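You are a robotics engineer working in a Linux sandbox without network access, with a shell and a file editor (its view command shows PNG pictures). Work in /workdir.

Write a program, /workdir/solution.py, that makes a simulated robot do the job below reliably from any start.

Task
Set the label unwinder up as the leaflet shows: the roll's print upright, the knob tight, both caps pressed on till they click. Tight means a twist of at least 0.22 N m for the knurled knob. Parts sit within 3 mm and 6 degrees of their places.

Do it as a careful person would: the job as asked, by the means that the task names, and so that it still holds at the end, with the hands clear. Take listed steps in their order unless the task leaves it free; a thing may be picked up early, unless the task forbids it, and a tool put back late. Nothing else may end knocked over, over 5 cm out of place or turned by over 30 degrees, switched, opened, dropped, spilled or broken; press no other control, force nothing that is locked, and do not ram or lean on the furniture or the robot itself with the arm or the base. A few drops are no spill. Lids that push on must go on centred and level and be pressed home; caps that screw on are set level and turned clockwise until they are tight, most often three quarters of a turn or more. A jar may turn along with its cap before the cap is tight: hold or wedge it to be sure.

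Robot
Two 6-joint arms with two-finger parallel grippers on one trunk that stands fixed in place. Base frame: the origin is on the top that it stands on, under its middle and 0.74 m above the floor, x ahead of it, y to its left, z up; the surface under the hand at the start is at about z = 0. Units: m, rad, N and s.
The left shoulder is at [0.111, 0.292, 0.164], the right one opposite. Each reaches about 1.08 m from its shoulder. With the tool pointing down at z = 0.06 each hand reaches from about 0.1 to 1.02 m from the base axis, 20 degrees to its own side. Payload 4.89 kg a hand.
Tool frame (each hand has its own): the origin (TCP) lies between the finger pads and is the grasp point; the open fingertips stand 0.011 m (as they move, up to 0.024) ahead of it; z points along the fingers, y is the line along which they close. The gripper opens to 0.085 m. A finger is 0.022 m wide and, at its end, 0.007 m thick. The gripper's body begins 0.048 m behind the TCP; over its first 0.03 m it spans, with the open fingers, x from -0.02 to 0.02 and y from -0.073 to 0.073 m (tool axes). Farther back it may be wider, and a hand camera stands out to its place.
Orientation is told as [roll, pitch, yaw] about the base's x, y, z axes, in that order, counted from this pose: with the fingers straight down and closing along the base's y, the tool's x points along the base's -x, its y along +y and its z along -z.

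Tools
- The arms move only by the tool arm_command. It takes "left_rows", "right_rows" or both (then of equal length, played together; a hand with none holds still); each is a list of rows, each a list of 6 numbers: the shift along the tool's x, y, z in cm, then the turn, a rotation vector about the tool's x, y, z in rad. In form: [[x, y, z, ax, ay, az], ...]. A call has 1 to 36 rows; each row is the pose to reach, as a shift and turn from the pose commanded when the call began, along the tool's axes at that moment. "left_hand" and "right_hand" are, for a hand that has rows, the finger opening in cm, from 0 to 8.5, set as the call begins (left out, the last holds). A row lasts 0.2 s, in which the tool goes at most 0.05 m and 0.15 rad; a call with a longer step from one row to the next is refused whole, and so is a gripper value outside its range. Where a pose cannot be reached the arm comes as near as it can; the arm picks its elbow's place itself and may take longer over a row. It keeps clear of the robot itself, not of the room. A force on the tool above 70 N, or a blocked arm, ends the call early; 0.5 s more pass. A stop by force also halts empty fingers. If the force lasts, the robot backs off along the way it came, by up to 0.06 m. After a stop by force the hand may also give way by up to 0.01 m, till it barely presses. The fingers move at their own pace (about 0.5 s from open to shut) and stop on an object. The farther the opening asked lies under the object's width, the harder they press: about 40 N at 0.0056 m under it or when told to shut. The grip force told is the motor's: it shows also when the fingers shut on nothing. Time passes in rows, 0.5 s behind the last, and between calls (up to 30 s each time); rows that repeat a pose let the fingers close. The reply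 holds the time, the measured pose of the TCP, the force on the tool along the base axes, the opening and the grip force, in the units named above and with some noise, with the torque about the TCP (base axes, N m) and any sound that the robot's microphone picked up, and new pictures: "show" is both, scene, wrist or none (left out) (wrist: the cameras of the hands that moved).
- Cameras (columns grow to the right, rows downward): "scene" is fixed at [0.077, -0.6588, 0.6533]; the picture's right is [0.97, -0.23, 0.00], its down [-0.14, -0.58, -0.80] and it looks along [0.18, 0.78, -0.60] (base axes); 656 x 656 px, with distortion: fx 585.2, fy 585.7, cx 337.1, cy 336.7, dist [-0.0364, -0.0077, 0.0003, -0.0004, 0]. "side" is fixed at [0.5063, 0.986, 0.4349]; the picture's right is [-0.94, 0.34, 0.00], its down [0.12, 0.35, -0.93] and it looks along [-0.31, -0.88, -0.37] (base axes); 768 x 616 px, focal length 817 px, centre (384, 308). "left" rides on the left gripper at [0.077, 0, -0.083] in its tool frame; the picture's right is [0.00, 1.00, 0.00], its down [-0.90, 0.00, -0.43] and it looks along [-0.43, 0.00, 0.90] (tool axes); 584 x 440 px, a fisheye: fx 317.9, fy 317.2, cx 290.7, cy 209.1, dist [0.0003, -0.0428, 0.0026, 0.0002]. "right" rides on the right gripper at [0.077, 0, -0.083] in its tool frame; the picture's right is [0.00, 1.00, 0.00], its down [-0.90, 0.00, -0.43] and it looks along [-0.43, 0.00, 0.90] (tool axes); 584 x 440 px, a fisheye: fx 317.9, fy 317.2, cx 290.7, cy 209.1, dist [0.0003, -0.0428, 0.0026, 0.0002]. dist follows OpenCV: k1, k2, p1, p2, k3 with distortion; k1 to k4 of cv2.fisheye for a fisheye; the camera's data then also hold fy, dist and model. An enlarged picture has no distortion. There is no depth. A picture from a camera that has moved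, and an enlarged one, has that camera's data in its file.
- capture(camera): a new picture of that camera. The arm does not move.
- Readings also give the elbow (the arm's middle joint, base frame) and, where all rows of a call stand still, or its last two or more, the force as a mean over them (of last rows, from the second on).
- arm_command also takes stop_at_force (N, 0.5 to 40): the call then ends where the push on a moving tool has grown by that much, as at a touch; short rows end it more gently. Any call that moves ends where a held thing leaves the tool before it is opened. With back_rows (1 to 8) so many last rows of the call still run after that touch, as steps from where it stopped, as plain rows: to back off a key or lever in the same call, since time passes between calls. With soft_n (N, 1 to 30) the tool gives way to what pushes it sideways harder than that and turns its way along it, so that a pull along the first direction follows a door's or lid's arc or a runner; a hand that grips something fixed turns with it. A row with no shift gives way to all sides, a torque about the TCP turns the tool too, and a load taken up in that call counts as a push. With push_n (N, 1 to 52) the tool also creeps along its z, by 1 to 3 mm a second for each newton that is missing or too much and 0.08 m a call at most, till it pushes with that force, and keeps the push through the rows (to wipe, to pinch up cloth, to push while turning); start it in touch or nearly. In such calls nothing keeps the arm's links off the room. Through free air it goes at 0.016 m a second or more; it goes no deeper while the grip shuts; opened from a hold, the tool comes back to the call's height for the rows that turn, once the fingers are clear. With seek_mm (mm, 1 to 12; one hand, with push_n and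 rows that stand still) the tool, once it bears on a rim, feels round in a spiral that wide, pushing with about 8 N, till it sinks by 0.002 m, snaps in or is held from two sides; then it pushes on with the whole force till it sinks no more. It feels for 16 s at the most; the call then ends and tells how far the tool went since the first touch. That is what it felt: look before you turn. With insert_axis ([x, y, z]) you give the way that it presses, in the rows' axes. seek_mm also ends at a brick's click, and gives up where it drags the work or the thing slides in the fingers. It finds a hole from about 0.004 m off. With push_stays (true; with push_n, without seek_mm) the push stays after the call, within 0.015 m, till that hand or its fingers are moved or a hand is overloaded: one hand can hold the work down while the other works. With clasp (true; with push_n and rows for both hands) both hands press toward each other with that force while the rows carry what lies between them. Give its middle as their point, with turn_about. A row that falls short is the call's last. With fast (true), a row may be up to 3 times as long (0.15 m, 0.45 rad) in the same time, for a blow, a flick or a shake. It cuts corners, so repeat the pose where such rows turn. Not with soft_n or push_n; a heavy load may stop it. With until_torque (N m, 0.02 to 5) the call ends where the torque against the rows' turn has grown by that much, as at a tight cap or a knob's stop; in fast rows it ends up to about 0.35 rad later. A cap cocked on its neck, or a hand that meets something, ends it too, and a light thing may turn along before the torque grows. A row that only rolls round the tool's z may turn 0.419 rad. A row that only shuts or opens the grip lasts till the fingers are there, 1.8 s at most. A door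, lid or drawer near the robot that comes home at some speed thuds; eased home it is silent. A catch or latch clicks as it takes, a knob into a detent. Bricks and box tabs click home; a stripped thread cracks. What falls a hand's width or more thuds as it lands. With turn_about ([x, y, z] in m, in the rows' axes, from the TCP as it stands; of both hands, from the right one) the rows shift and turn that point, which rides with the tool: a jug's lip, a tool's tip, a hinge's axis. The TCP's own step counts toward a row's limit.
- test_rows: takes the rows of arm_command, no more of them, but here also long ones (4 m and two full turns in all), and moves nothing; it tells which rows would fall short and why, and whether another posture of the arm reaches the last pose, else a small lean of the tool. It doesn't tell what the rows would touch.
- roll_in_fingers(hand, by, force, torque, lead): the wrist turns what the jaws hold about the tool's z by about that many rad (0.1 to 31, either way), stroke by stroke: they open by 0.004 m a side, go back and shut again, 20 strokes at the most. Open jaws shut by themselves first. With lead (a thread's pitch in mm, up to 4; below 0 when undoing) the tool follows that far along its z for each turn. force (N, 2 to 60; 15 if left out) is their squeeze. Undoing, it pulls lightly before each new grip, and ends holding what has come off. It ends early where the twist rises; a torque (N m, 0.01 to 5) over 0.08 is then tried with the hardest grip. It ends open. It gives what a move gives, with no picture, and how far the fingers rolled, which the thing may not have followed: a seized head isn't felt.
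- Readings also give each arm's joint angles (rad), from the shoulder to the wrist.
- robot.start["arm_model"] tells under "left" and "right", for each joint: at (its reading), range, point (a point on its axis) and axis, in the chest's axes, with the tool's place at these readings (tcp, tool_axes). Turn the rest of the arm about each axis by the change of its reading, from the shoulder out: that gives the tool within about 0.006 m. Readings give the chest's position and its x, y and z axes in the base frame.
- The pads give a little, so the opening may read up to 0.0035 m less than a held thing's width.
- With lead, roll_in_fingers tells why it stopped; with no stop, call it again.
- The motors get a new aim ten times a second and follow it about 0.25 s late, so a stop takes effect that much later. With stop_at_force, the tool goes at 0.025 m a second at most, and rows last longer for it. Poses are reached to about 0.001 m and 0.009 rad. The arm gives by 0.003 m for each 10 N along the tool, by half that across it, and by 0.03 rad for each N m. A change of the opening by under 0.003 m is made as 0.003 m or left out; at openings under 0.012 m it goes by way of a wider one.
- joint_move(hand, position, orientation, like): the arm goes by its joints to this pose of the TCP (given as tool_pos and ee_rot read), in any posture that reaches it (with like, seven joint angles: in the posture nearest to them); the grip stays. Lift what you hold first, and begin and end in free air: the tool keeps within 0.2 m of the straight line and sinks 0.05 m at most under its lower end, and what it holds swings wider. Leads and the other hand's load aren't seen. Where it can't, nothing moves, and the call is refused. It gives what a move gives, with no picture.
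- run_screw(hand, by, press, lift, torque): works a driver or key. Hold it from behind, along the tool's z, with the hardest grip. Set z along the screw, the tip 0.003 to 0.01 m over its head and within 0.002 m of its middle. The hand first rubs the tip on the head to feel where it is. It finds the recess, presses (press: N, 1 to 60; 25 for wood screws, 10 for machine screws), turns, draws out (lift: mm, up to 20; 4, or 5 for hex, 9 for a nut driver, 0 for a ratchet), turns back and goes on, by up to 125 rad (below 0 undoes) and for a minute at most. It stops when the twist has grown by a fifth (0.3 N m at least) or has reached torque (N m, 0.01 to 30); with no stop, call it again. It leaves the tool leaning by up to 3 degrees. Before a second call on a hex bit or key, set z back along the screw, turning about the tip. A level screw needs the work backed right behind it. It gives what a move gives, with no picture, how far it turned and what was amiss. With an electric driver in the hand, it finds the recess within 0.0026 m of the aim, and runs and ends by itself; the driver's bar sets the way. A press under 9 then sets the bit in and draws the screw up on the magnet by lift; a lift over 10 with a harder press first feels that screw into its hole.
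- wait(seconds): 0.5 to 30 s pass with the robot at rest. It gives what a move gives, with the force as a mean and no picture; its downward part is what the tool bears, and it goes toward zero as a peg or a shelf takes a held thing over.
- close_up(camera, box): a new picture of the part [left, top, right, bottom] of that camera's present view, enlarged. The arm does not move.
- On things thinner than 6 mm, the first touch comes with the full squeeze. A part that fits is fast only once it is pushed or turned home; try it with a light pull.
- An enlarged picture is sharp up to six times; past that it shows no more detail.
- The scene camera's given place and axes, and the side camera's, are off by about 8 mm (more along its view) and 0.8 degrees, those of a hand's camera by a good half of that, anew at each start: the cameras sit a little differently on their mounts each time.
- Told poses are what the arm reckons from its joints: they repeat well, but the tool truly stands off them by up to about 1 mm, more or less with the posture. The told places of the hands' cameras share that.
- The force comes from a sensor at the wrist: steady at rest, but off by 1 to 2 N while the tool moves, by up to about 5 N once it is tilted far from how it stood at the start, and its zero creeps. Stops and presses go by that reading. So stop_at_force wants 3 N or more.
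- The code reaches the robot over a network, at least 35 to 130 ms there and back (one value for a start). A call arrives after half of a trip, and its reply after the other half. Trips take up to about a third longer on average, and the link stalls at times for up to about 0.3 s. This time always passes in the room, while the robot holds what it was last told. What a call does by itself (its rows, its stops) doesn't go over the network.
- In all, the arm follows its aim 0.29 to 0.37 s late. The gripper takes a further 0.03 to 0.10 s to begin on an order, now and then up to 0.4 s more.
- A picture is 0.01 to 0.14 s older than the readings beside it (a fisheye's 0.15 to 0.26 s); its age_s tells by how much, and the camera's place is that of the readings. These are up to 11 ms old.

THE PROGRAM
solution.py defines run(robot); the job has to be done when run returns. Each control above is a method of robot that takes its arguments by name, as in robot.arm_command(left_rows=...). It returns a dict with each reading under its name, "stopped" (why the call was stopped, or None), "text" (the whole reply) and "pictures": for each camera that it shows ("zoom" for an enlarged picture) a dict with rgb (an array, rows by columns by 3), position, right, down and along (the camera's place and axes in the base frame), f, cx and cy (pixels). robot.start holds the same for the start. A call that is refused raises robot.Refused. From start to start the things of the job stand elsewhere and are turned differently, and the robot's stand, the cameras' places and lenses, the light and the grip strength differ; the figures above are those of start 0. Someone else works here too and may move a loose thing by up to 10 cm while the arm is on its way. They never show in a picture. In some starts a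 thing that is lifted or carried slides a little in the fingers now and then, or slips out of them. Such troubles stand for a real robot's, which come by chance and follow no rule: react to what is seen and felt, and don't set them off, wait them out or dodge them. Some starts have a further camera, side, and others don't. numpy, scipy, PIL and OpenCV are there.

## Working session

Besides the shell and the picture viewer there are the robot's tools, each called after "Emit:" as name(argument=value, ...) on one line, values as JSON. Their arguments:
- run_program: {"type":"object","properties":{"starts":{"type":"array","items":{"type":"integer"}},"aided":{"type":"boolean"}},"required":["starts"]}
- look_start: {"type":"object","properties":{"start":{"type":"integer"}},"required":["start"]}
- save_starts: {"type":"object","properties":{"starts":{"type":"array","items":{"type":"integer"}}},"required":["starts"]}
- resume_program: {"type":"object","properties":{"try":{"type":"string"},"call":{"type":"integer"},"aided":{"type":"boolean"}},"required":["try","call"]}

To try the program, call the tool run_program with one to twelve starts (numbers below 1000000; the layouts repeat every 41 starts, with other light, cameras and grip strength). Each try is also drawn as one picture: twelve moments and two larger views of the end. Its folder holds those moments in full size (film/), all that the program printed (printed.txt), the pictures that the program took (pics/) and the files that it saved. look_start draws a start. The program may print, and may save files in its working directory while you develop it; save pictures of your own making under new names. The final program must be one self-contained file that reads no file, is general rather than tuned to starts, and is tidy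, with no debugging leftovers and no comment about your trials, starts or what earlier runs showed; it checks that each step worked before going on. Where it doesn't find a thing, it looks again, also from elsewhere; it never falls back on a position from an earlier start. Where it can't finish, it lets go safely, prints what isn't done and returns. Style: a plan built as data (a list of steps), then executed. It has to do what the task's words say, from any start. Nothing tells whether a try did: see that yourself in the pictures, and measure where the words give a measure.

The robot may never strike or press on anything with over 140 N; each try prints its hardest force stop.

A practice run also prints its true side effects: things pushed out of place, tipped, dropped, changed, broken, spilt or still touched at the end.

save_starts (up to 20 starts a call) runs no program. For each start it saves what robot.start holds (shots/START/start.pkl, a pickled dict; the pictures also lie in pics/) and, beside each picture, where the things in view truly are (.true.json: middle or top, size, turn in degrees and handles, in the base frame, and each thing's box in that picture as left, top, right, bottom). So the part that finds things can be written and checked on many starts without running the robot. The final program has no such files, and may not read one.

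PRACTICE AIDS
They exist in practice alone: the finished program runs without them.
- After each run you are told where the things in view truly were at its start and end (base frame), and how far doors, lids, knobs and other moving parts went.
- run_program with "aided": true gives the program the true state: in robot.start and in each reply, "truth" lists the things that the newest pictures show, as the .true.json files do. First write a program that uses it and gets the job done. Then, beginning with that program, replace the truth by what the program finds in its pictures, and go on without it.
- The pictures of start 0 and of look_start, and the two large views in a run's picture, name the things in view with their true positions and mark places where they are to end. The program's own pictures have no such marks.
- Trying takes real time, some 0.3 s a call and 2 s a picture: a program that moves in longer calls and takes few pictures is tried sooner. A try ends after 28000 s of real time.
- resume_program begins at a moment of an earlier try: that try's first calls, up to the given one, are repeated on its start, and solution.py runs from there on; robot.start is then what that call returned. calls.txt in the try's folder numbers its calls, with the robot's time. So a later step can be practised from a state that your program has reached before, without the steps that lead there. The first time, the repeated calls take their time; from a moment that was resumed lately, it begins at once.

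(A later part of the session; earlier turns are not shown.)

View /workdir/dev/o.png

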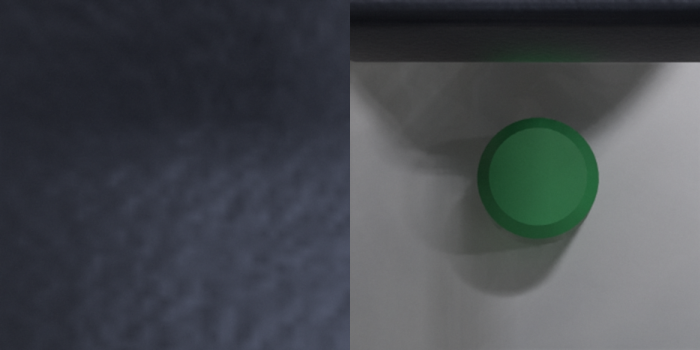

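```bash
cd /workdir/dev; wc -l src/*; cat build.sh; cat src/00_head.py src/10_view.py src/12_fit.py
```

```text
   49 src/00_head.py
   55 src/10_view.py
  172 src/12_fit.py
  184 src/14_things.py
  145 src/16_find.py
  120 src/20_kin.py
  291 src/30_arm.py
  185 src/40_scene.py
  358 src/50_hand.py
   94 src/60_steps.py
   55 src/90_run.py
 1708 total
#!/bin/bash
# build.sh [runfile|-] [replayRunPrefix upto]   (dev build, with recorder)
cd /workdir; R=${1:--}; [ "$R" = - ] && R=$(ls dev/src/9*.py)
{ cat dev/src/[0-8]*.py $R; [ -n "$2" ] && echo "REPLAY='$(ls -d /workdir/runs/$2* | head -1)/log.pkl'; UPTO=$3"; cat dev/rec.py; } > solution.py; python3 -m py_compile solution.py
"""Sets the label unwinder up as its leaflet shows.

The hand cameras find the base plate, the leaflet and the loose parts.  Each
hand's camera is calibrated on the base plate.  PLAN then lists the leaflet's
steps; each is done by the arm that has the most room, and is checked by touch,
sound and sight before the next begins.
"""
import contextlib
import itertools
from dataclasses import dataclass, field, replace

import cv2
import numpy as np
from scipy.ndimage import gaussian_filter1d, maximum_filter
from scipy.spatial.transform import Rotation

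UP = np.array([0.0, 0.0, 1.0])


class Trouble(Exception):
    """A step did not work out; the message says what was seen or felt."""


class NoWay(Trouble):
    """An arm cannot get to a pose, and has not moved."""


def wrap(angle):
    return (angle + np.pi) % (2 * np.pi) - np.pi


def norm(v):
    return np.linalg.norm(v, axis=-1)


def unit(v):
    return v / (norm(v)[..., None] + 1e-12)


def heading(angle):
    """Level unit vectors at these angles from the base's x."""
    angle = np.asarray(angle, float)
    return np.stack([np.cos(angle), np.sin(angle), np.zeros_like(angle)], -1)


def turn_z(angle):
    return Rotation.from_rotvec(angle * UP).as_matrix()


# ---------------------------------------------------------------- pictures

class View:
    """A picture and its camera; mount is the camera's shift and turn from where it is told to be."""

    def __init__(self, picture, mount=np.zeros(6)):
        self.picture = picture
        self.rgb = np.asarray(picture["rgb"], np.float32) if "rgb" in picture else None
        self.blind = None if self.rgb is None else np.zeros(self.rgb.shape[:2], np.uint8)
        self.remount(mount)

    def remount(self, mount):
        told = np.array([self.picture[key] for key in ("right", "down", "along")], float).T
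        self.position = np.asarray(self.picture["position"], float) + told @ mount[:3]
        self.axes = told @ Rotation.from_rotvec(mount[3:]).as_matrix()
        return self

    def project(self, points):
        lens = self.picture
        x, y, z = np.moveaxis((np.asarray(points) - self.position) @ self.axes, -1, 0)
        if lens.get("model") == "fisheye":
            off_axis = np.hypot(x, y) + 1e-12
            angle = np.minimum(np.arctan2(off_axis, z), 1.3)
            scale = angle * np.polyval([*lens["dist"][::-1], 1], angle ** 2) / off_axis
        else:
            scale = 1 / np.maximum(z, 1e-4)
        return np.stack([lens["f"] * x * scale + lens["cx"], lens.get("fy", lens["f"]) * y * scale + lens["cy"]], -1)

    def rays(self, pixels):
        lens = self.picture
        flat = (np.asarray(pixels, float) - [lens["cx"], lens["cy"]]) / [lens["f"], lens.get("fy", lens["f"])]
        if lens.get("model") == "fisheye":
            angles = np.linspace(0, 1.3, 200)
            angle = np.interp(norm(flat), angles * np.polyval([*lens["dist"][::-1], 1], angles ** 2), angles)
            flat = unit(flat) * np.tan(angle)[..., None]
        return unit(np.concatenate([flat, np.ones_like(flat[..., :1])], -1)) @ self.axes.T

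    def blot(self, corners):
        """Leaves out the part of the picture that a solid with these corners covers."""
        outline = cv2.convexHull(np.clip(self.project(corners), -9999, 9999).round().astype(np.int32))
        cv2.fillConvexPoly(self.blind, outline, 1)

    def shows(self, pixels):
        inside = ((pixels >= 4) & (pixels <= np.array(self.rgb.shape[1::-1]) - 5)).all(-1)
        return inside & (self.sample(pixels, self.blind) == 0)

    def sample(self, pixels, image=None):
        """The picture's colours at an array of pixels with one or two axes."""
        grid = np.clip(pixels, -9, 9999).astype(np.float32)
        grid = grid[None] if grid.ndim == 2 else grid
        image = self.rgb if image is None else image
        colours = cv2.remap(image, grid[..., 0], grid[..., 1], cv2.INTER_LINEAR, borderMode=cv2.BORDER_REPLICATE)
        return colours[0] if np.ndim(pixels) == 2 else colours


# ---------------------------------------------------------------- fitting shapes to edges
# A placing is [x, y, z, slant, tilt, yaw] of a thing's foot: it is turned by the yaw, then slanted
# about its own x and then tilted about its own y.

FAINTEST_EDGE = 0.12        # weaker steps in colour are taken for grain


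def placing(x, y, z=0.0, yaw=0.0):
    return np.array([x, y, z, 0.0, 0.0, yaw])


def placing_axes(place):
    return Rotation.from_euler("ZXY", place[[5, 3, 4]]).as_matrix()


def placed(place, points):
    return np.asarray(points) @ placing_axes(place).T + place[:3]


def ring(radius, z, count=36, centre=(0.0, 0.0)):
    """Points on a level circle and the circle's direction at each."""
    angles = (np.arange(count) + 0.5) * 2 * np.pi / count
    return np.hstack([radius * heading(angles) + [*centre, z], heading(angles + np.pi / 2)])


def line(start, end, count):
    """Points on a straight edge, short of its ends, and its direction at each."""
    start, end = np.array(start, float), np.array(end, float)
    points = start + ((np.arange(count) + 0.5) / count)[:, None] * (end - start)
    return np.hstack([points, np.tile(unit(end - start), (count, 1))])


@dataclass
class Shape:
    """The edges of a thing: level circles, mouths of bores, round rods with two flanks, boxes, sheets and lines."""
    rings: list = field(default_factory=list)       # x, y, radius, z, number of points
    mouths: list = field(default_factory=list)      # radius, z, 1 if it faces up or -1 if down
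    rods: list = field(default_factory=list)        # x, y, radius, foot, top
    boxes: list = field(default_factory=list)       # x, half length, half width, foot, top
    sheets: list = field(default_factory=list)      # half thickness, corners [x, z] anticlockwise, yaw
    lines: list = field(default_factory=list)       # start, end, number of points
    sunk: float = -1.0                              # what lies under this height is hidden

    def edges(self, eye):
        """Points on the edges seen from the eye (in the thing's frame) with their directions."""
        edges = [ring(radius, z, count, (x, y)) for x, y, radius, z, count in self.rings]
        edges += [ring(radius, z) for radius, z, way in self.mouths if way * unit(eye - z * UP)[2] > 0.25]
        edges += [line(*entry) for entry in self.lines]
        for x, y, radius, foot, top in self.rods:
            bearing = np.arctan2(eye[1] - y, eye[0] - x)
            spread = np.arccos(min(radius / (np.hypot(eye[0] - x, eye[1] - y) + 1e-9), 1))
            if top - foot > 0.008 and spread > 0.9:
                for flank in radius * heading([bearing - spread, bearing + spread]):
                    edges.append(line(flank + [x, y, foot], flank + [x, y, top], int((top - foot) / 0.006) + 2))
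        for x, length, width, foot, top in self.boxes:
            corners = np.array([[x - length, -width, 0], [x + length, -width, 0],
                                [x + length, width, 0], [x - length, width, 0]])
            for start, end in zip(corners, np.roll(corners, -1, 0)):
                faces_eye = np.cross(end - start, UP) @ (eye - start) > 0
                z = foot if faces_eye and foot == 0 else top
                edges.append(line(start + z * UP, end + z * UP, int(np.sqrt(norm(end - start)) * 70)))
        for half, corners, yaw in self.sheets:
            starts = np.insert(corners, 1, 0, axis=1) @ turn_z(yaw).T
            ends, across = np.roll(starts, -1, 0), half * heading(yaw + np.pi / 2)
            faces_eye = (np.cross(across, ends - starts) * (eye - starts)).sum(1) > 0
            edge_on = abs(unit(eye) @ across) < 0.3 * half
            for start, end, side, side_before in zip(starts, ends, faces_eye, np.roll(faces_eye, 1)):
                if edge_on and (side or side_before):
                    edges.append(line(start - 0.6 * across, start + 0.6 * across, 10))
                if norm(end - start) > 0.01:
                    edges += [line(start + way * across, end + way * across, 12)
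                              for way in (-1, 1) if side or way * eye @ across > half ** 2]
        edges = np.vstack(edges)
        return edges[self.in_sight(edges[:, :3], eye) & (edges[:, 2] > self.sunk)]

    def in_sight(self, points, eye):
        """Which points no rod hides from the eye."""
        seen, run = np.ones(len(points), bool), eye - points
        for x, y, radius, foot, top in self.rods:
            start = points[:, :2] - [x, y]
            enters, leaves = np.sort(([[foot], [top]] - points[:, 2]) / (run[:, 2] + 1e-12), axis=0)
            nearest = -(start * run[:, :2]).sum(1) / ((run[:, :2] ** 2).sum(1) + 1e-12)
            share = np.clip(nearest, np.maximum(enters, 0), leaves)
            seen &= (leaves < 1e-4) | (norm(start + share[:, None] * run[:, :2]) > radius - 0.0001)
        return seen

    def outline(self, view, place):
        edges = self.edges((view.position - place[:3]) @ placing_axes(place))
        return edges[view.shows(view.project(placed(place, edges[:, :3])))]


def edge_pixels(view, place, edges):
    """Where the edges lie in the picture, and their directions there."""
    pixels = view.project(placed(place, edges[:, :3]))
    return pixels, unit(view.project(placed(place, edges[:, :3] + 1e-4 * edges[:, 3:])) - pixels)


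def nearest_edges(view, place, edges, reach):
    """The strongest step in colour across each edge within reach (m): found, its pixel, its normal."""
    pixels, along = edge_pixels(view, place, edges)
    across = along[:, ::-1] * [-1, 1]
    reach = max(reach * view.picture["f"] / norm(place[:3] - view.position), 1.5)
    offsets = np.arange(-int(2 * reach) - 6, int(2 * reach) + 7) / 2
    grid = pixels[:, None] + offsets[:, None] * across[:, None]
    profile = sum(view.sample(grid + shift * along[:, None]) for shift in (-2, -1, 0, 1, 2)) / 5
    slope = norm(gaussian_filter1d(np.sqrt(profile + 8), 1.8, axis=1, order=1))
    peaks = ((slope[:, 1:-1] >= np.maximum(slope[:, :-2], FAINTEST_EDGE)) & (slope[:, 1:-1] > slope[:, 2:])
             & (np.abs(offsets[1:-1]) <= reach))
    merit = peaks * np.sqrt(slope[:, 1:-1]) * np.exp(-0.7 * (offsets[1:-1] / reach) ** 2)
    best, row = merit.argmax(1) + 1, np.arange(len(edges))
    before, at, after = slope[row, best - 1], slope[row, best], slope[row, best + 1]
    offset = offsets[best] + 0.25 * (after - before) / np.maximum(2 * at - before - after, 1e-9)
    return merit.max(1) > 0, pixels + offset[:, None] * across, across


def fit(shape, views, place, freedom, reaches, mount=None, mount_freedom=np.zeros(6)):
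    """Fits a placing, and the camera's mount if it is left free, to the edges in the views.

    The freedoms tell how far each number may be off.  Gives the placing, the
    mount and the share of the shape's edges that were met.
    """
    guess = np.r_[place, np.zeros(6) if mount is None else mount]
    basis = np.diag(np.r_[freedom, mount_freedom])
    basis = basis[basis.any(1)]

    def misfits(values):
        if mount is not None:
            for view in views:
                view.remount(values[6:])
        return np.concatenate([((view.project(placed(values[:6], points)) - pixels) * across).sum(1)
                               for view, points, pixels, across in matches])

    change = np.zeros(len(basis))
    for reach in reaches:
        values, matches, total = guess + change @ basis, [], 0
        for view in views:
            edges = shape.outline(view, values[:6])
            if len(edges) < 8:
                continue
            found, pixels, across = nearest_edges(view, values[:6], edges, reach)
            pixel_size = norm(values[:3] - view.position) / view.picture["f"]
            matches.append((view, edges[found, :3], pixels[found], across[found] * pixel_size))
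            total += len(edges)
        if not matches:
            return guess[:6], guess[6:], 0.0
        gaps = misfits(values)
        slopes = np.array([misfits(values + 1e-3 * row) - gaps for row in basis]).T / 1e-3
        step = np.zeros(len(basis))
        for _ in range(8):
            weights = 1 / ((0.3 * reach) ** 2 + (gaps + slopes @ step) ** 2)
            step = -np.linalg.solve(slopes.T * weights @ slopes + np.eye(len(basis)),
                                    slopes.T * weights @ gaps + change)
        change += step
        gaps = misfits(guess + change @ basis)
    values = guess + change @ basis
    return values[:6], values[6:], np.sum(np.abs(gaps) < 0.6 * reaches[-1]) / total


def best_fit(shape, view, starts, freedom, reach=0.003):
    """The best of the fits begun at several placings: its placing and the share of edges met."""
    reaches = [reach, 0.002, 0.001, 0.0005, 0.0003]
    place, _, met = max((fit(shape, [view], start, freedom, reaches) for start in starts), key=lambda entry: entry[2])
    return place, met


def apparent_shift(shape, view, before, after):
    """How far the shape's edges move across the view (m) between two placings."""
    points = shape.outline(view, before)[:, :3]
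    pixels = norm(view.project(placed(after, points)) - view.project(placed(before, points)))
    return np.sqrt(np.mean(pixels ** 2)) * norm(before[:3] - view.position) / view.picture["f"]
```

```bash
cd /workdir/dev; cat src/14_things.py src/16_find.py
```

```text
# ---------------------------------------------------------------- the things

# The base plate's frame: x runs from the spindle's end to the slot's end.
SPINDLE, WHITE_PIN, BLUE_PIN, SLOT = (-0.065, 0.0), (0.06, -0.035), (0.03, 0.04), (0.112, 0.0)
PLATE_SPAN = np.array([0.135, 0.07])
PLATE_TOP, COLLAR_TOP, SLOT_TOP, PIN_TOP, SPINDLE_TOP = 0.01, 0.016, 0.026, 0.074, 0.094
PLATE = Shape(
    rings=[(*SPINDLE, 0.0138, COLLAR_TOP, 40), (*SPINDLE, 0.003, SPINDLE_TOP, 16),
           *[(*pin, 0.0078, COLLAR_TOP, 24) for pin in (WHITE_PIN, BLUE_PIN)],
           *[(*pin, 0.0019, PIN_TOP, 10) for pin in (WHITE_PIN, BLUE_PIN)]],
    rods=[(*SPINDLE, 0.006, COLLAR_TOP, 0.082), *[(*pin, 0.004, COLLAR_TOP, 0.065) for pin in (WHITE_PIN, BLUE_PIN)]],
    boxes=[(0, 0.1348, 0.0698, 0, PLATE_TOP - 0.0005), (SLOT[0], 0.0092, 0.0371, PLATE_TOP, SLOT_TOP)])

LEAFLET_WIDTH, LEAFLET_HEIGHT, LEAFLET_LEAN = 0.42, 0.265, 0.49


def on_leaflet(left, up):
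    return np.array([up * np.sin(LEAFLET_LEAN), left, up * np.cos(LEAFLET_LEAN)])


# The leaflet is known by its sheet's edges and its dark plan view with the red knob in it.
LEAFLET_KNOB = on_leaflet(-0.068, 0.048)
LEAFLET = Shape(lines=[(on_leaflet(*start), on_leaflet(*end), count) for start, end, count in [
    ((-0.167, 0.0125), (-0.0335, 0.0125), 20), ((-0.167, 0.0813), (-0.0335, 0.0813), 20),
    ((-0.167, 0.0125), (-0.167, 0.0813), 14), ((-0.0335, 0.0125), (-0.0335, 0.0813), 14),
    ((-0.21, 0), (0.21, 0), 20), ((-0.21, 0), (-0.21, 0.12), 6), ((0.21, 0), (0.21, 0.12), 6)]])


@dataclass
class Pattern:
    """How a thing looks from above: its rims and coloured patches, all at one height."""
    level: float
    rims: np.ndarray
    patches: list           # colours and the points where they lie
    turns: float = 0.0      # the range of yaws in which it looks different


@dataclass(eq=False)
class Kind:
    """A kind of part: how it looks, how big it is and where the fingers take it. They close along its y."""
    shape: Shape
    span: tuple             # half its size along x and y
    height: float
    width: float            # between the fingers
    tips: float             # the fingertips' height over its foot
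    standing: Pattern
    lying: Pattern = None
    rests: tuple = (0.0,)   # the tilts at which it stays put on the table
    reversible: bool = False
    foot: float = 0.0       # how high over the table it stands while loose
    fallen: "Kind" = None   # the same part as it is taken when it has fallen over

    @property
    def radius(self):
        return max(self.span)

    @property
    def round(self):
        return self.span[0] == self.span[1]

    @property
    def balls(self):
        """Balls [x, y, z, radius] that fill it out."""
        spread = heading(np.arange(8) * np.pi / 4)[:, :2] * np.maximum(np.array(self.span) - 0.008, 0)
        return [(x, y, z, 0.008) for x, y in spread for z in (0.008, self.height - 0.008)]

    @property
    def body(self):
        """Upright cylinders [x, y, radius, top] that enclose it."""
        if self.round:
            return [(0, 0, self.width / 2, self.height), (0, 0, self.radius, 0.003)]
        return [(*share * np.array(self.span), 0.005, self.height) for share in np.linspace(-0.9, 0.9, 8)]

    def middle(self, place):
        return placed(place, self.height / 2 * UP)

    def lowest(self, place):
        rises = placing_axes(place)[2] * [*self.span, self.height / 2]
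        return self.middle(place)[2] - norm(rises[:2]) - abs(rises[2])

    def resting(self, point, tilt, yaw):
        """Its placing with that tilt and yaw, lowest at the point's height and with its middle over it."""
        place = np.array([0, 0, 0, 0, tilt, yaw])
        return np.r_[point - [*self.middle(place)[:2], self.lowest(place)], place[3:]]

    def turned(self, place, turn):
        """The placing turned about the part's middle, by a rotation in its own axes."""
        axes = placing_axes(place) @ turn
        yaw, slant, tilt = Rotation.from_matrix(axes).as_euler("ZXY")
        return np.r_[self.middle(place) - self.height / 2 * axes[:, 2], slant, tilt, yaw]

    def retold(self, place):
        """The placings that look the same as this one and in which level jaws can take the part."""
        rises = placing_axes(place)[2]
        if self.round:
            turns = [turn_z(np.arctan2(rises[1], rises[0]) + yaw) for yaw in YAWS]
        else:
            normal = np.eye(3)[np.argmin(self.span)]
            turns = [Rotation.from_rotvec(quarter * np.pi / 2 * normal).as_matrix() @ turn_z(yaw)
                     for quarter in range(4) for yaw in (0, np.pi)]
        if self.reversible:
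            turns += [turn @ UPSIDE_DOWN for turn in turns]
        places = [self.turned(place, turn) for turn in turns if abs(rises @ turn[:, 1]) < 0.2]
        least = min((abs(place[4]) for place in places), default=0)
        return [place for place in places if abs(place[4]) < least + 0.5]

    def retold_like(self, place, model):
        """Of the placings that look the same as this one, that which is turned most like the model."""
        return max(self.retold(place), key=lambda place: np.sum(placing_axes(place) * placing_axes(model)))

    def settled(self, place, level):
        """The placing made exact if the part plainly rests on a level support at that height."""
        axes = placing_axes(place)
        for tilt in self.rests:
            off = abs(np.arccos(axes[2, 2]) - tilt) if self.round else norm(axes[2, 1:])
            if off < 0.07 and abs(self.lowest(place) - level) < 0.003:
                return self.resting(np.r_[self.middle(place)[:2], level], tilt, np.arctan2(axes[1, 2], axes[0, 2]))
        return place


def rings_at(*radii):
    return np.vstack([ring(radius, 0, 32) for radius in radii])


def rectangle(length, width, middle=0.0):
    corners = np.array([[-1, -1, 0], [1, -1, 0], [1, 1, 0], [-1, 1, 0]]) * [length / 2, width / 2, 0] + [middle, 0, 0]
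    return np.vstack([line(start, end, int(norm(end - start) / 0.002) + 1)
                      for start, end in zip(corners, np.roll(corners, -1, 0))])


def on_its_side(length, width, colour):
    return Pattern(width / 2, rectangle(length, width), [(colour, rectangle(0.6 * length, 0.6 * width))], np.pi)


def turned_part(rings, mouths, rods):
    return Shape([(0, 0, radius, z, 40) for radius, z in rings], mouths, [(0, 0, *entry) for entry in rods])


def both_ends(mouths, height):
    return [entry for radius, depth in mouths for entry in ((radius, depth, -1), (radius, height - depth, 1))]


def roller(colour):
    shape = turned_part([(0.013, 0.0007), (0.013, 0.0493)], both_ends([(0.0058, 0), (0.00455, 0.0012)], 0.05),
                        [(0.013, 0.002, 0.048)])
    top = Pattern(0.049, rings_at(0.013, 0.0048), [(colour, rings_at(0.009)), ("hole", rings_at(0.0015))])
    return Kind(shape, (0.013, 0.013), 0.05, 0.026, 0.02, top, on_its_side(0.05, 0.026, colour), ANY_WAY[:2], True)


YAWS = np.arange(24) * np.pi / 12
UPSIDE_DOWN = np.diag([-1, 1, -1])
ANY_WAY = (0.0, np.pi / 2, np.pi)

HUB = Kind(turned_part([(0.05, 0.0027), (0.0105, 0.05)], [(0.0066, 0.0496, 1)], [(0.0125, 0.003, 0.048)]),
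           (0.05, 0.05), 0.05, 0.025, 0.022, Pattern(0.003, rings_at(0.05), [("orange", rings_at(0.03, 0.043))]))
COVER = Kind(turned_part([(0.05, 0.0027), (0.0157, 0.0175)], [(0.0066, 0.0175, 1)], [(0.016, 0.003, 0.017)]),
             (0.05, 0.05), 0.018, 0.032, 0.0055, Pattern(0.003, rings_at(0.05), [("black", rings_at(0.03, 0.043))]))
ROLL = Kind(turned_part([(0.029, 0), (0.029, 0.046)], both_ends([(0.015, 0), (0.013, 0.0004)], 0.046),
                        [(0.029, 0.001, 0.045)]),
            (0.029, 0.029), 0.046, 0.058, 0.02,
            Pattern(0.046, rings_at(0.029, 0.0145), [("white", rings_at(0.019, 0.025)), ("hole", rings_at(0.005, 0.01))]),
            Pattern(0.029, rectangle(0.046, 0.058), [("leaf", rectangle(0.004, 0.04, -0.018))], 2 * np.pi), ANY_WAY)
KNOB = Kind(turned_part([(0.0164, 0.017), (0.0164, 0.0053), (0.0095, 0)], both_ends([(0.0052, 0), (0.0042, 0.001)], 0.017),
                        [(0.016, 0.0058, 0.015), (0.0095, 0.0015, 0.0058)]),
            (0.0165, 0.0165), 0.017, 0.033, 0.003, Pattern(0.017, rings_at(0.0165), [("red", rings_at(0.009, 0.013))]),
            on_its_side(0.012, 0.033, "red"), ANY_WAY)
CAP = Kind(turned_part([(0.008, 0.016), (0.01, 0.014), (0.01, 0.0002)], [(0.005, 0, -1)], [(0.01, 0.001, 0.0135)]),
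           (0.01, 0.01), 0.016, 0.02, 0.003, Pattern(0.014, rings_at(0.01), [("green", rings_at(0.003, 0.007))]),
           on_its_side(0.016, 0.02, "green"), ANY_WAY)
WHITE_ROLLER, BLUE_ROLLER = roller("white"), roller("blue")

# The peel plate is taken by its faces from its stand, and by its edges when it lies flat.
PEEL_CORNERS = [(-0.028, 0), (0.028, 0), (0.03, 0.002), (0.03, 0.058), (0.028, 0.06), (-0.028, 0.06),
                (-0.03, 0.058), (-0.03, 0.002)]
PEEL_LOOKS = (Pattern(0.06, np.vstack([line([-0.03, y, 0], [0.03, y, 0], 24) for y in (-0.0017, 0.0017)]),
                      [("orange", line([-0.028, 0, 0], [0.028, 0, 0], 24))], np.pi),
              Pattern(0.003, rectangle(0.06, 0.06), [("orange", rectangle(0.035, 0.035))], np.pi / 2))
FLAT_PEEL_PLATE = Kind(Shape(sheets=[(0.0015, PEEL_CORNERS, np.pi / 2)]), (0.0015, 0.03), 0.06, 0.06, 0.03,
                       *PEEL_LOOKS, rests=(np.pi / 2,))
PEEL_PLATE = Kind(Shape(sheets=[(0.0015, PEEL_CORNERS, 0)]), (0.03, 0.0015), 0.06, 0.003, 0.032,
                  *PEEL_LOOKS, rests=(), foot=0.006, fallen=FLAT_PEEL_PLATE)
STAND = [(x, 0, 0.025, 0.01) for x in (-0.018, 0, 0.018)]


# ---------------------------------------------------------------- finding things

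HUES = {"orange": (41, 14, 0.35), "red": (0, 16, 0.3), "green": (143, 22, 0.28), "blue": (221, 14, 0.38),
        "leaf": (100, 30, 0.3)}


def table_tone(view):
    """The middling colour of the picture's upper half, which is mostly bare table."""
    return np.median(view.rgb[:len(view.rgb) // 2].reshape(-1, 3), axis=0)


def coloured(rgb, tone, name):
    """Which pixels have that colour, given the table's tone in the picture."""
    hue, saturation, value = np.moveaxis(cv2.cvtColor((rgb / tone).astype(np.float32), cv2.COLOR_RGB2HSV), -1, 0)
    if name in HUES:
        middle, spread, least = HUES[name]
        return (np.abs((hue - middle + 180) % 360 - 180) < spread) & (saturation > least) & (value > 0.2)
    if name == "white":
        return (saturation < 0.22) & (value > 0.7)
    if name == "black":
        return (saturation < 0.33) & (value < 0.9)
    brightest = cv2.dilate(value, np.ones((13, 13), np.uint8))
    return (value < 0.8 * brightest) | (value < 0.5)


class Flat:
    """A picture laid onto the level plane at height z, round the place under its camera."""

    def __init__(self, view, z, step):
        reach = 1.15 * (view.position[2] - z)
        low = np.maximum(view.position[:2] - reach, [-0.09, -2])
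        high = np.minimum(view.position[:2] + reach, [0.72, 2])
        self.grid = np.stack([*np.meshgrid(*[np.arange(a, b, step) for a, b in zip(low, high)], indexing="ij")], -1)
        pixels = view.project(np.dstack([self.grid, np.full(self.grid.shape[:2], z)]))
        self.step, self.tone = step, table_tone(view)
        self.seen = view.shows(pixels) & (norm(self.grid - view.position[:2]) < reach)
        self.rgb = view.sample(pixels)
        roots = cv2.GaussianBlur(np.sqrt(self.rgb + 8), (0, 0), 0.6)
        along_x, along_y = np.gradient(roots, axis=(0, 1))
        strength = ((along_x ** 2 + along_y ** 2).sum(-1) + 0.03) / np.maximum(self.seen, 1e-9)
        self.edges = [((along_x ** 2 - along_y ** 2).sum(-1) / strength).astype(np.float32),
                      (2 * (along_x * along_y).sum(-1) / strength).astype(np.float32)]

    def gather(self, image, points, weights=1.0):
        """The weighted mean of the image over a pattern of points, wherever the pattern is put."""
        half = int(np.abs(points[:, :2]).max() / self.step) + 1
        kernel = np.zeros((2 * half + 1, 2 * half + 1), np.float32)
        np.add.at(kernel, tuple((np.round(points[:, :2] / self.step).astype(int) + half).T), weights / len(points))
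        return cv2.filter2D(image, -1, kernel, borderType=cv2.BORDER_CONSTANT)

    def matches(self, rims, patches, yaws, least):
        """Places (score, x, y, yaw) where both the rims and the coloured patches show."""
        masks = [(coloured(self.rgb, self.tone, name) & self.seen).astype(np.float32) for name, _ in patches]
        scores = []
        for yaw in yaws:
            turn = turn_z(yaw).T
            doubled = 2 * (np.arctan2(rims[:, 4], rims[:, 3]) + yaw)
            score = -sum(self.gather(image, rims[:, :3] @ turn, part(doubled))
                         for image, part in zip(self.edges, (np.cos, np.sin)))
            for mask, (_, points) in zip(masks, patches):
                score *= self.gather(mask, points[:, :3] @ turn) ** 2
            scores.append(score)
        best, which = np.max(scores, 0), np.argmax(scores, 0)
        peaks = np.argwhere((best > least) & (best == maximum_filter(best, int(0.03 / self.step))))
        return sorted(((best[i, j], *self.grid[i, j], yaws[which[i, j]]) for i, j in peaks), reverse=True)[:8]


def find_plate(views):
    """The base plate's rough placing, or None."""
    rims = rectangle(*2 * PLATE_SPAN)
    best = (0.35, None)
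    for view in views:
        flat = Flat(view, PLATE_TOP, 0.004)
        for _, x, y, yaw in flat.matches(rims, [("black", 0.85 * rims)], np.arange(0, np.pi, 0.05), 0.3)[:2]:
            for half_turn in (0, np.pi):
                place, _, met = fit(PLATE, [view], placing(x, y, 0, wrap(yaw + half_turn)),
                                    [0.01, 0.01, 0.005, 0, 0, 0.05], [0.006, 0.004, 0.003, 0.002])
                best = max(best, (met, place * [1, 1, 0, 0, 0, 1]), key=lambda entry: entry[0])
    return best[1]


def find_leaflet(views):
    """The placing of the middle of the leaflet's foot edge, or None."""
    best = (0.6, None)
    for view in views:
        red = coloured(view.rgb, table_tone(view), "red").astype(np.uint8)
        _, _, sizes, middles = cv2.connectedComponentsWithStats(red)
        for pixel in middles[(sizes[:, 4] > 30) & (sizes[:, 4] < 2000)]:
            ray = view.rays(pixel)
            knob = view.position + ray * (LEAFLET_KNOB[2] - view.position[2]) / min(ray[2], -0.01)
            if not 0.35 < knob[0] < 0.75 or ray[2] > -0.6:
                continue
            for yaw in np.arange(-0.4, 0.41, 0.1):
                start = placing(*(knob - turn_z(yaw) @ LEAFLET_KNOB)[:2], 0, yaw)
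                place, _, met = fit(LEAFLET, [view], start, [0.01, 0.01, 0.006, 0, 0, 0.1], [0.008, 0.005, 0.003])
                best = max(best, (met, place * [1, 1, 0, 0, 0, 1]), key=lambda entry: entry[0])
    return best[1]


def sightings(view, pattern, foot=0.0):
    """Places (score, x, y, yaw) where the picture seems to show the pattern."""
    step = 0.0015 if view.position[2] > 0.3 else 0.001
    yaws = np.arange(0, pattern.turns + 0.01, 0.08)
    return Flat(view, foot + pattern.level, step).matches(pattern.rims, pattern.patches, yaws, 0.15)


def likeliest(entries, least):
    """Of sightings in several pictures, those that stand for different places, the likeliest first."""
    groups = []
    for entry in sorted(entries, reverse=True):
        group = next((group for group in groups if norm(np.subtract(group[0], entry)[1:3]) < 0.018), None)
        if group:
            group.append(entry)
        elif entry[0] > least:
            groups.append([entry])
    return [group[0] for group in sorted(groups, key=lambda group: -sum(entry[0] for entry in group[:3]))]


def print_reversed(views, place):
    """Whether the roll's green band shows at its upper end in that placing; it belongs at its foot."""
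    lead = 0.0
    for view, (z, sign) in itertools.product(views, ((0.005, -1), (ROLL.height - 0.005, 1))):
        points = ring(ROLL.radius, z)[:, :3]
        eye = (view.position - place[:3]) @ placing_axes(place)
        pixels = view.project(placed(place, points))
        red, green, blue = view.sample(pixels).T
        lead += sign * np.sum((green > 1.2 * np.maximum(red, blue)) & view.shows(pixels) & ROLL.shape.in_sight(points, eye))
    return lead > 0


def fit_fallen(kind, views, point):
    """Fits a part that may lie any way near that point of its support: its placing and the share of edges met."""
    tilts = np.arange(0, max([0.4, *kind.rests]) + 0.01, np.pi / 8)
    starts = [kind.resting(point + kind.foot * UP, tilt, yaw)
              for tilt in tilts for yaw in (YAWS[:1] if kind.round and np.sin(tilt) < 0.1 else YAWS)]
    freedom = [0.01, 0.01, 0.006, 0.2, 0.2, 0.2]
    fits = sorted((fit(kind.shape, views, start, freedom, [0.007, 0.005, 0.003, 0.002]) for start in starts),
                  key=lambda entry: -entry[2])
    fits = [fit(kind.shape, views, place, freedom, [0.003, 0.002, 0.001, 0.0007, 0.0005]) for place, _, _ in fits[:12]]
    place, _, met = max(fits, key=lambda entry: entry[2])
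    if kind is ROLL and print_reversed(views, place):
        place = kind.turned(place, UPSIDE_DOWN)
    return place, met
```

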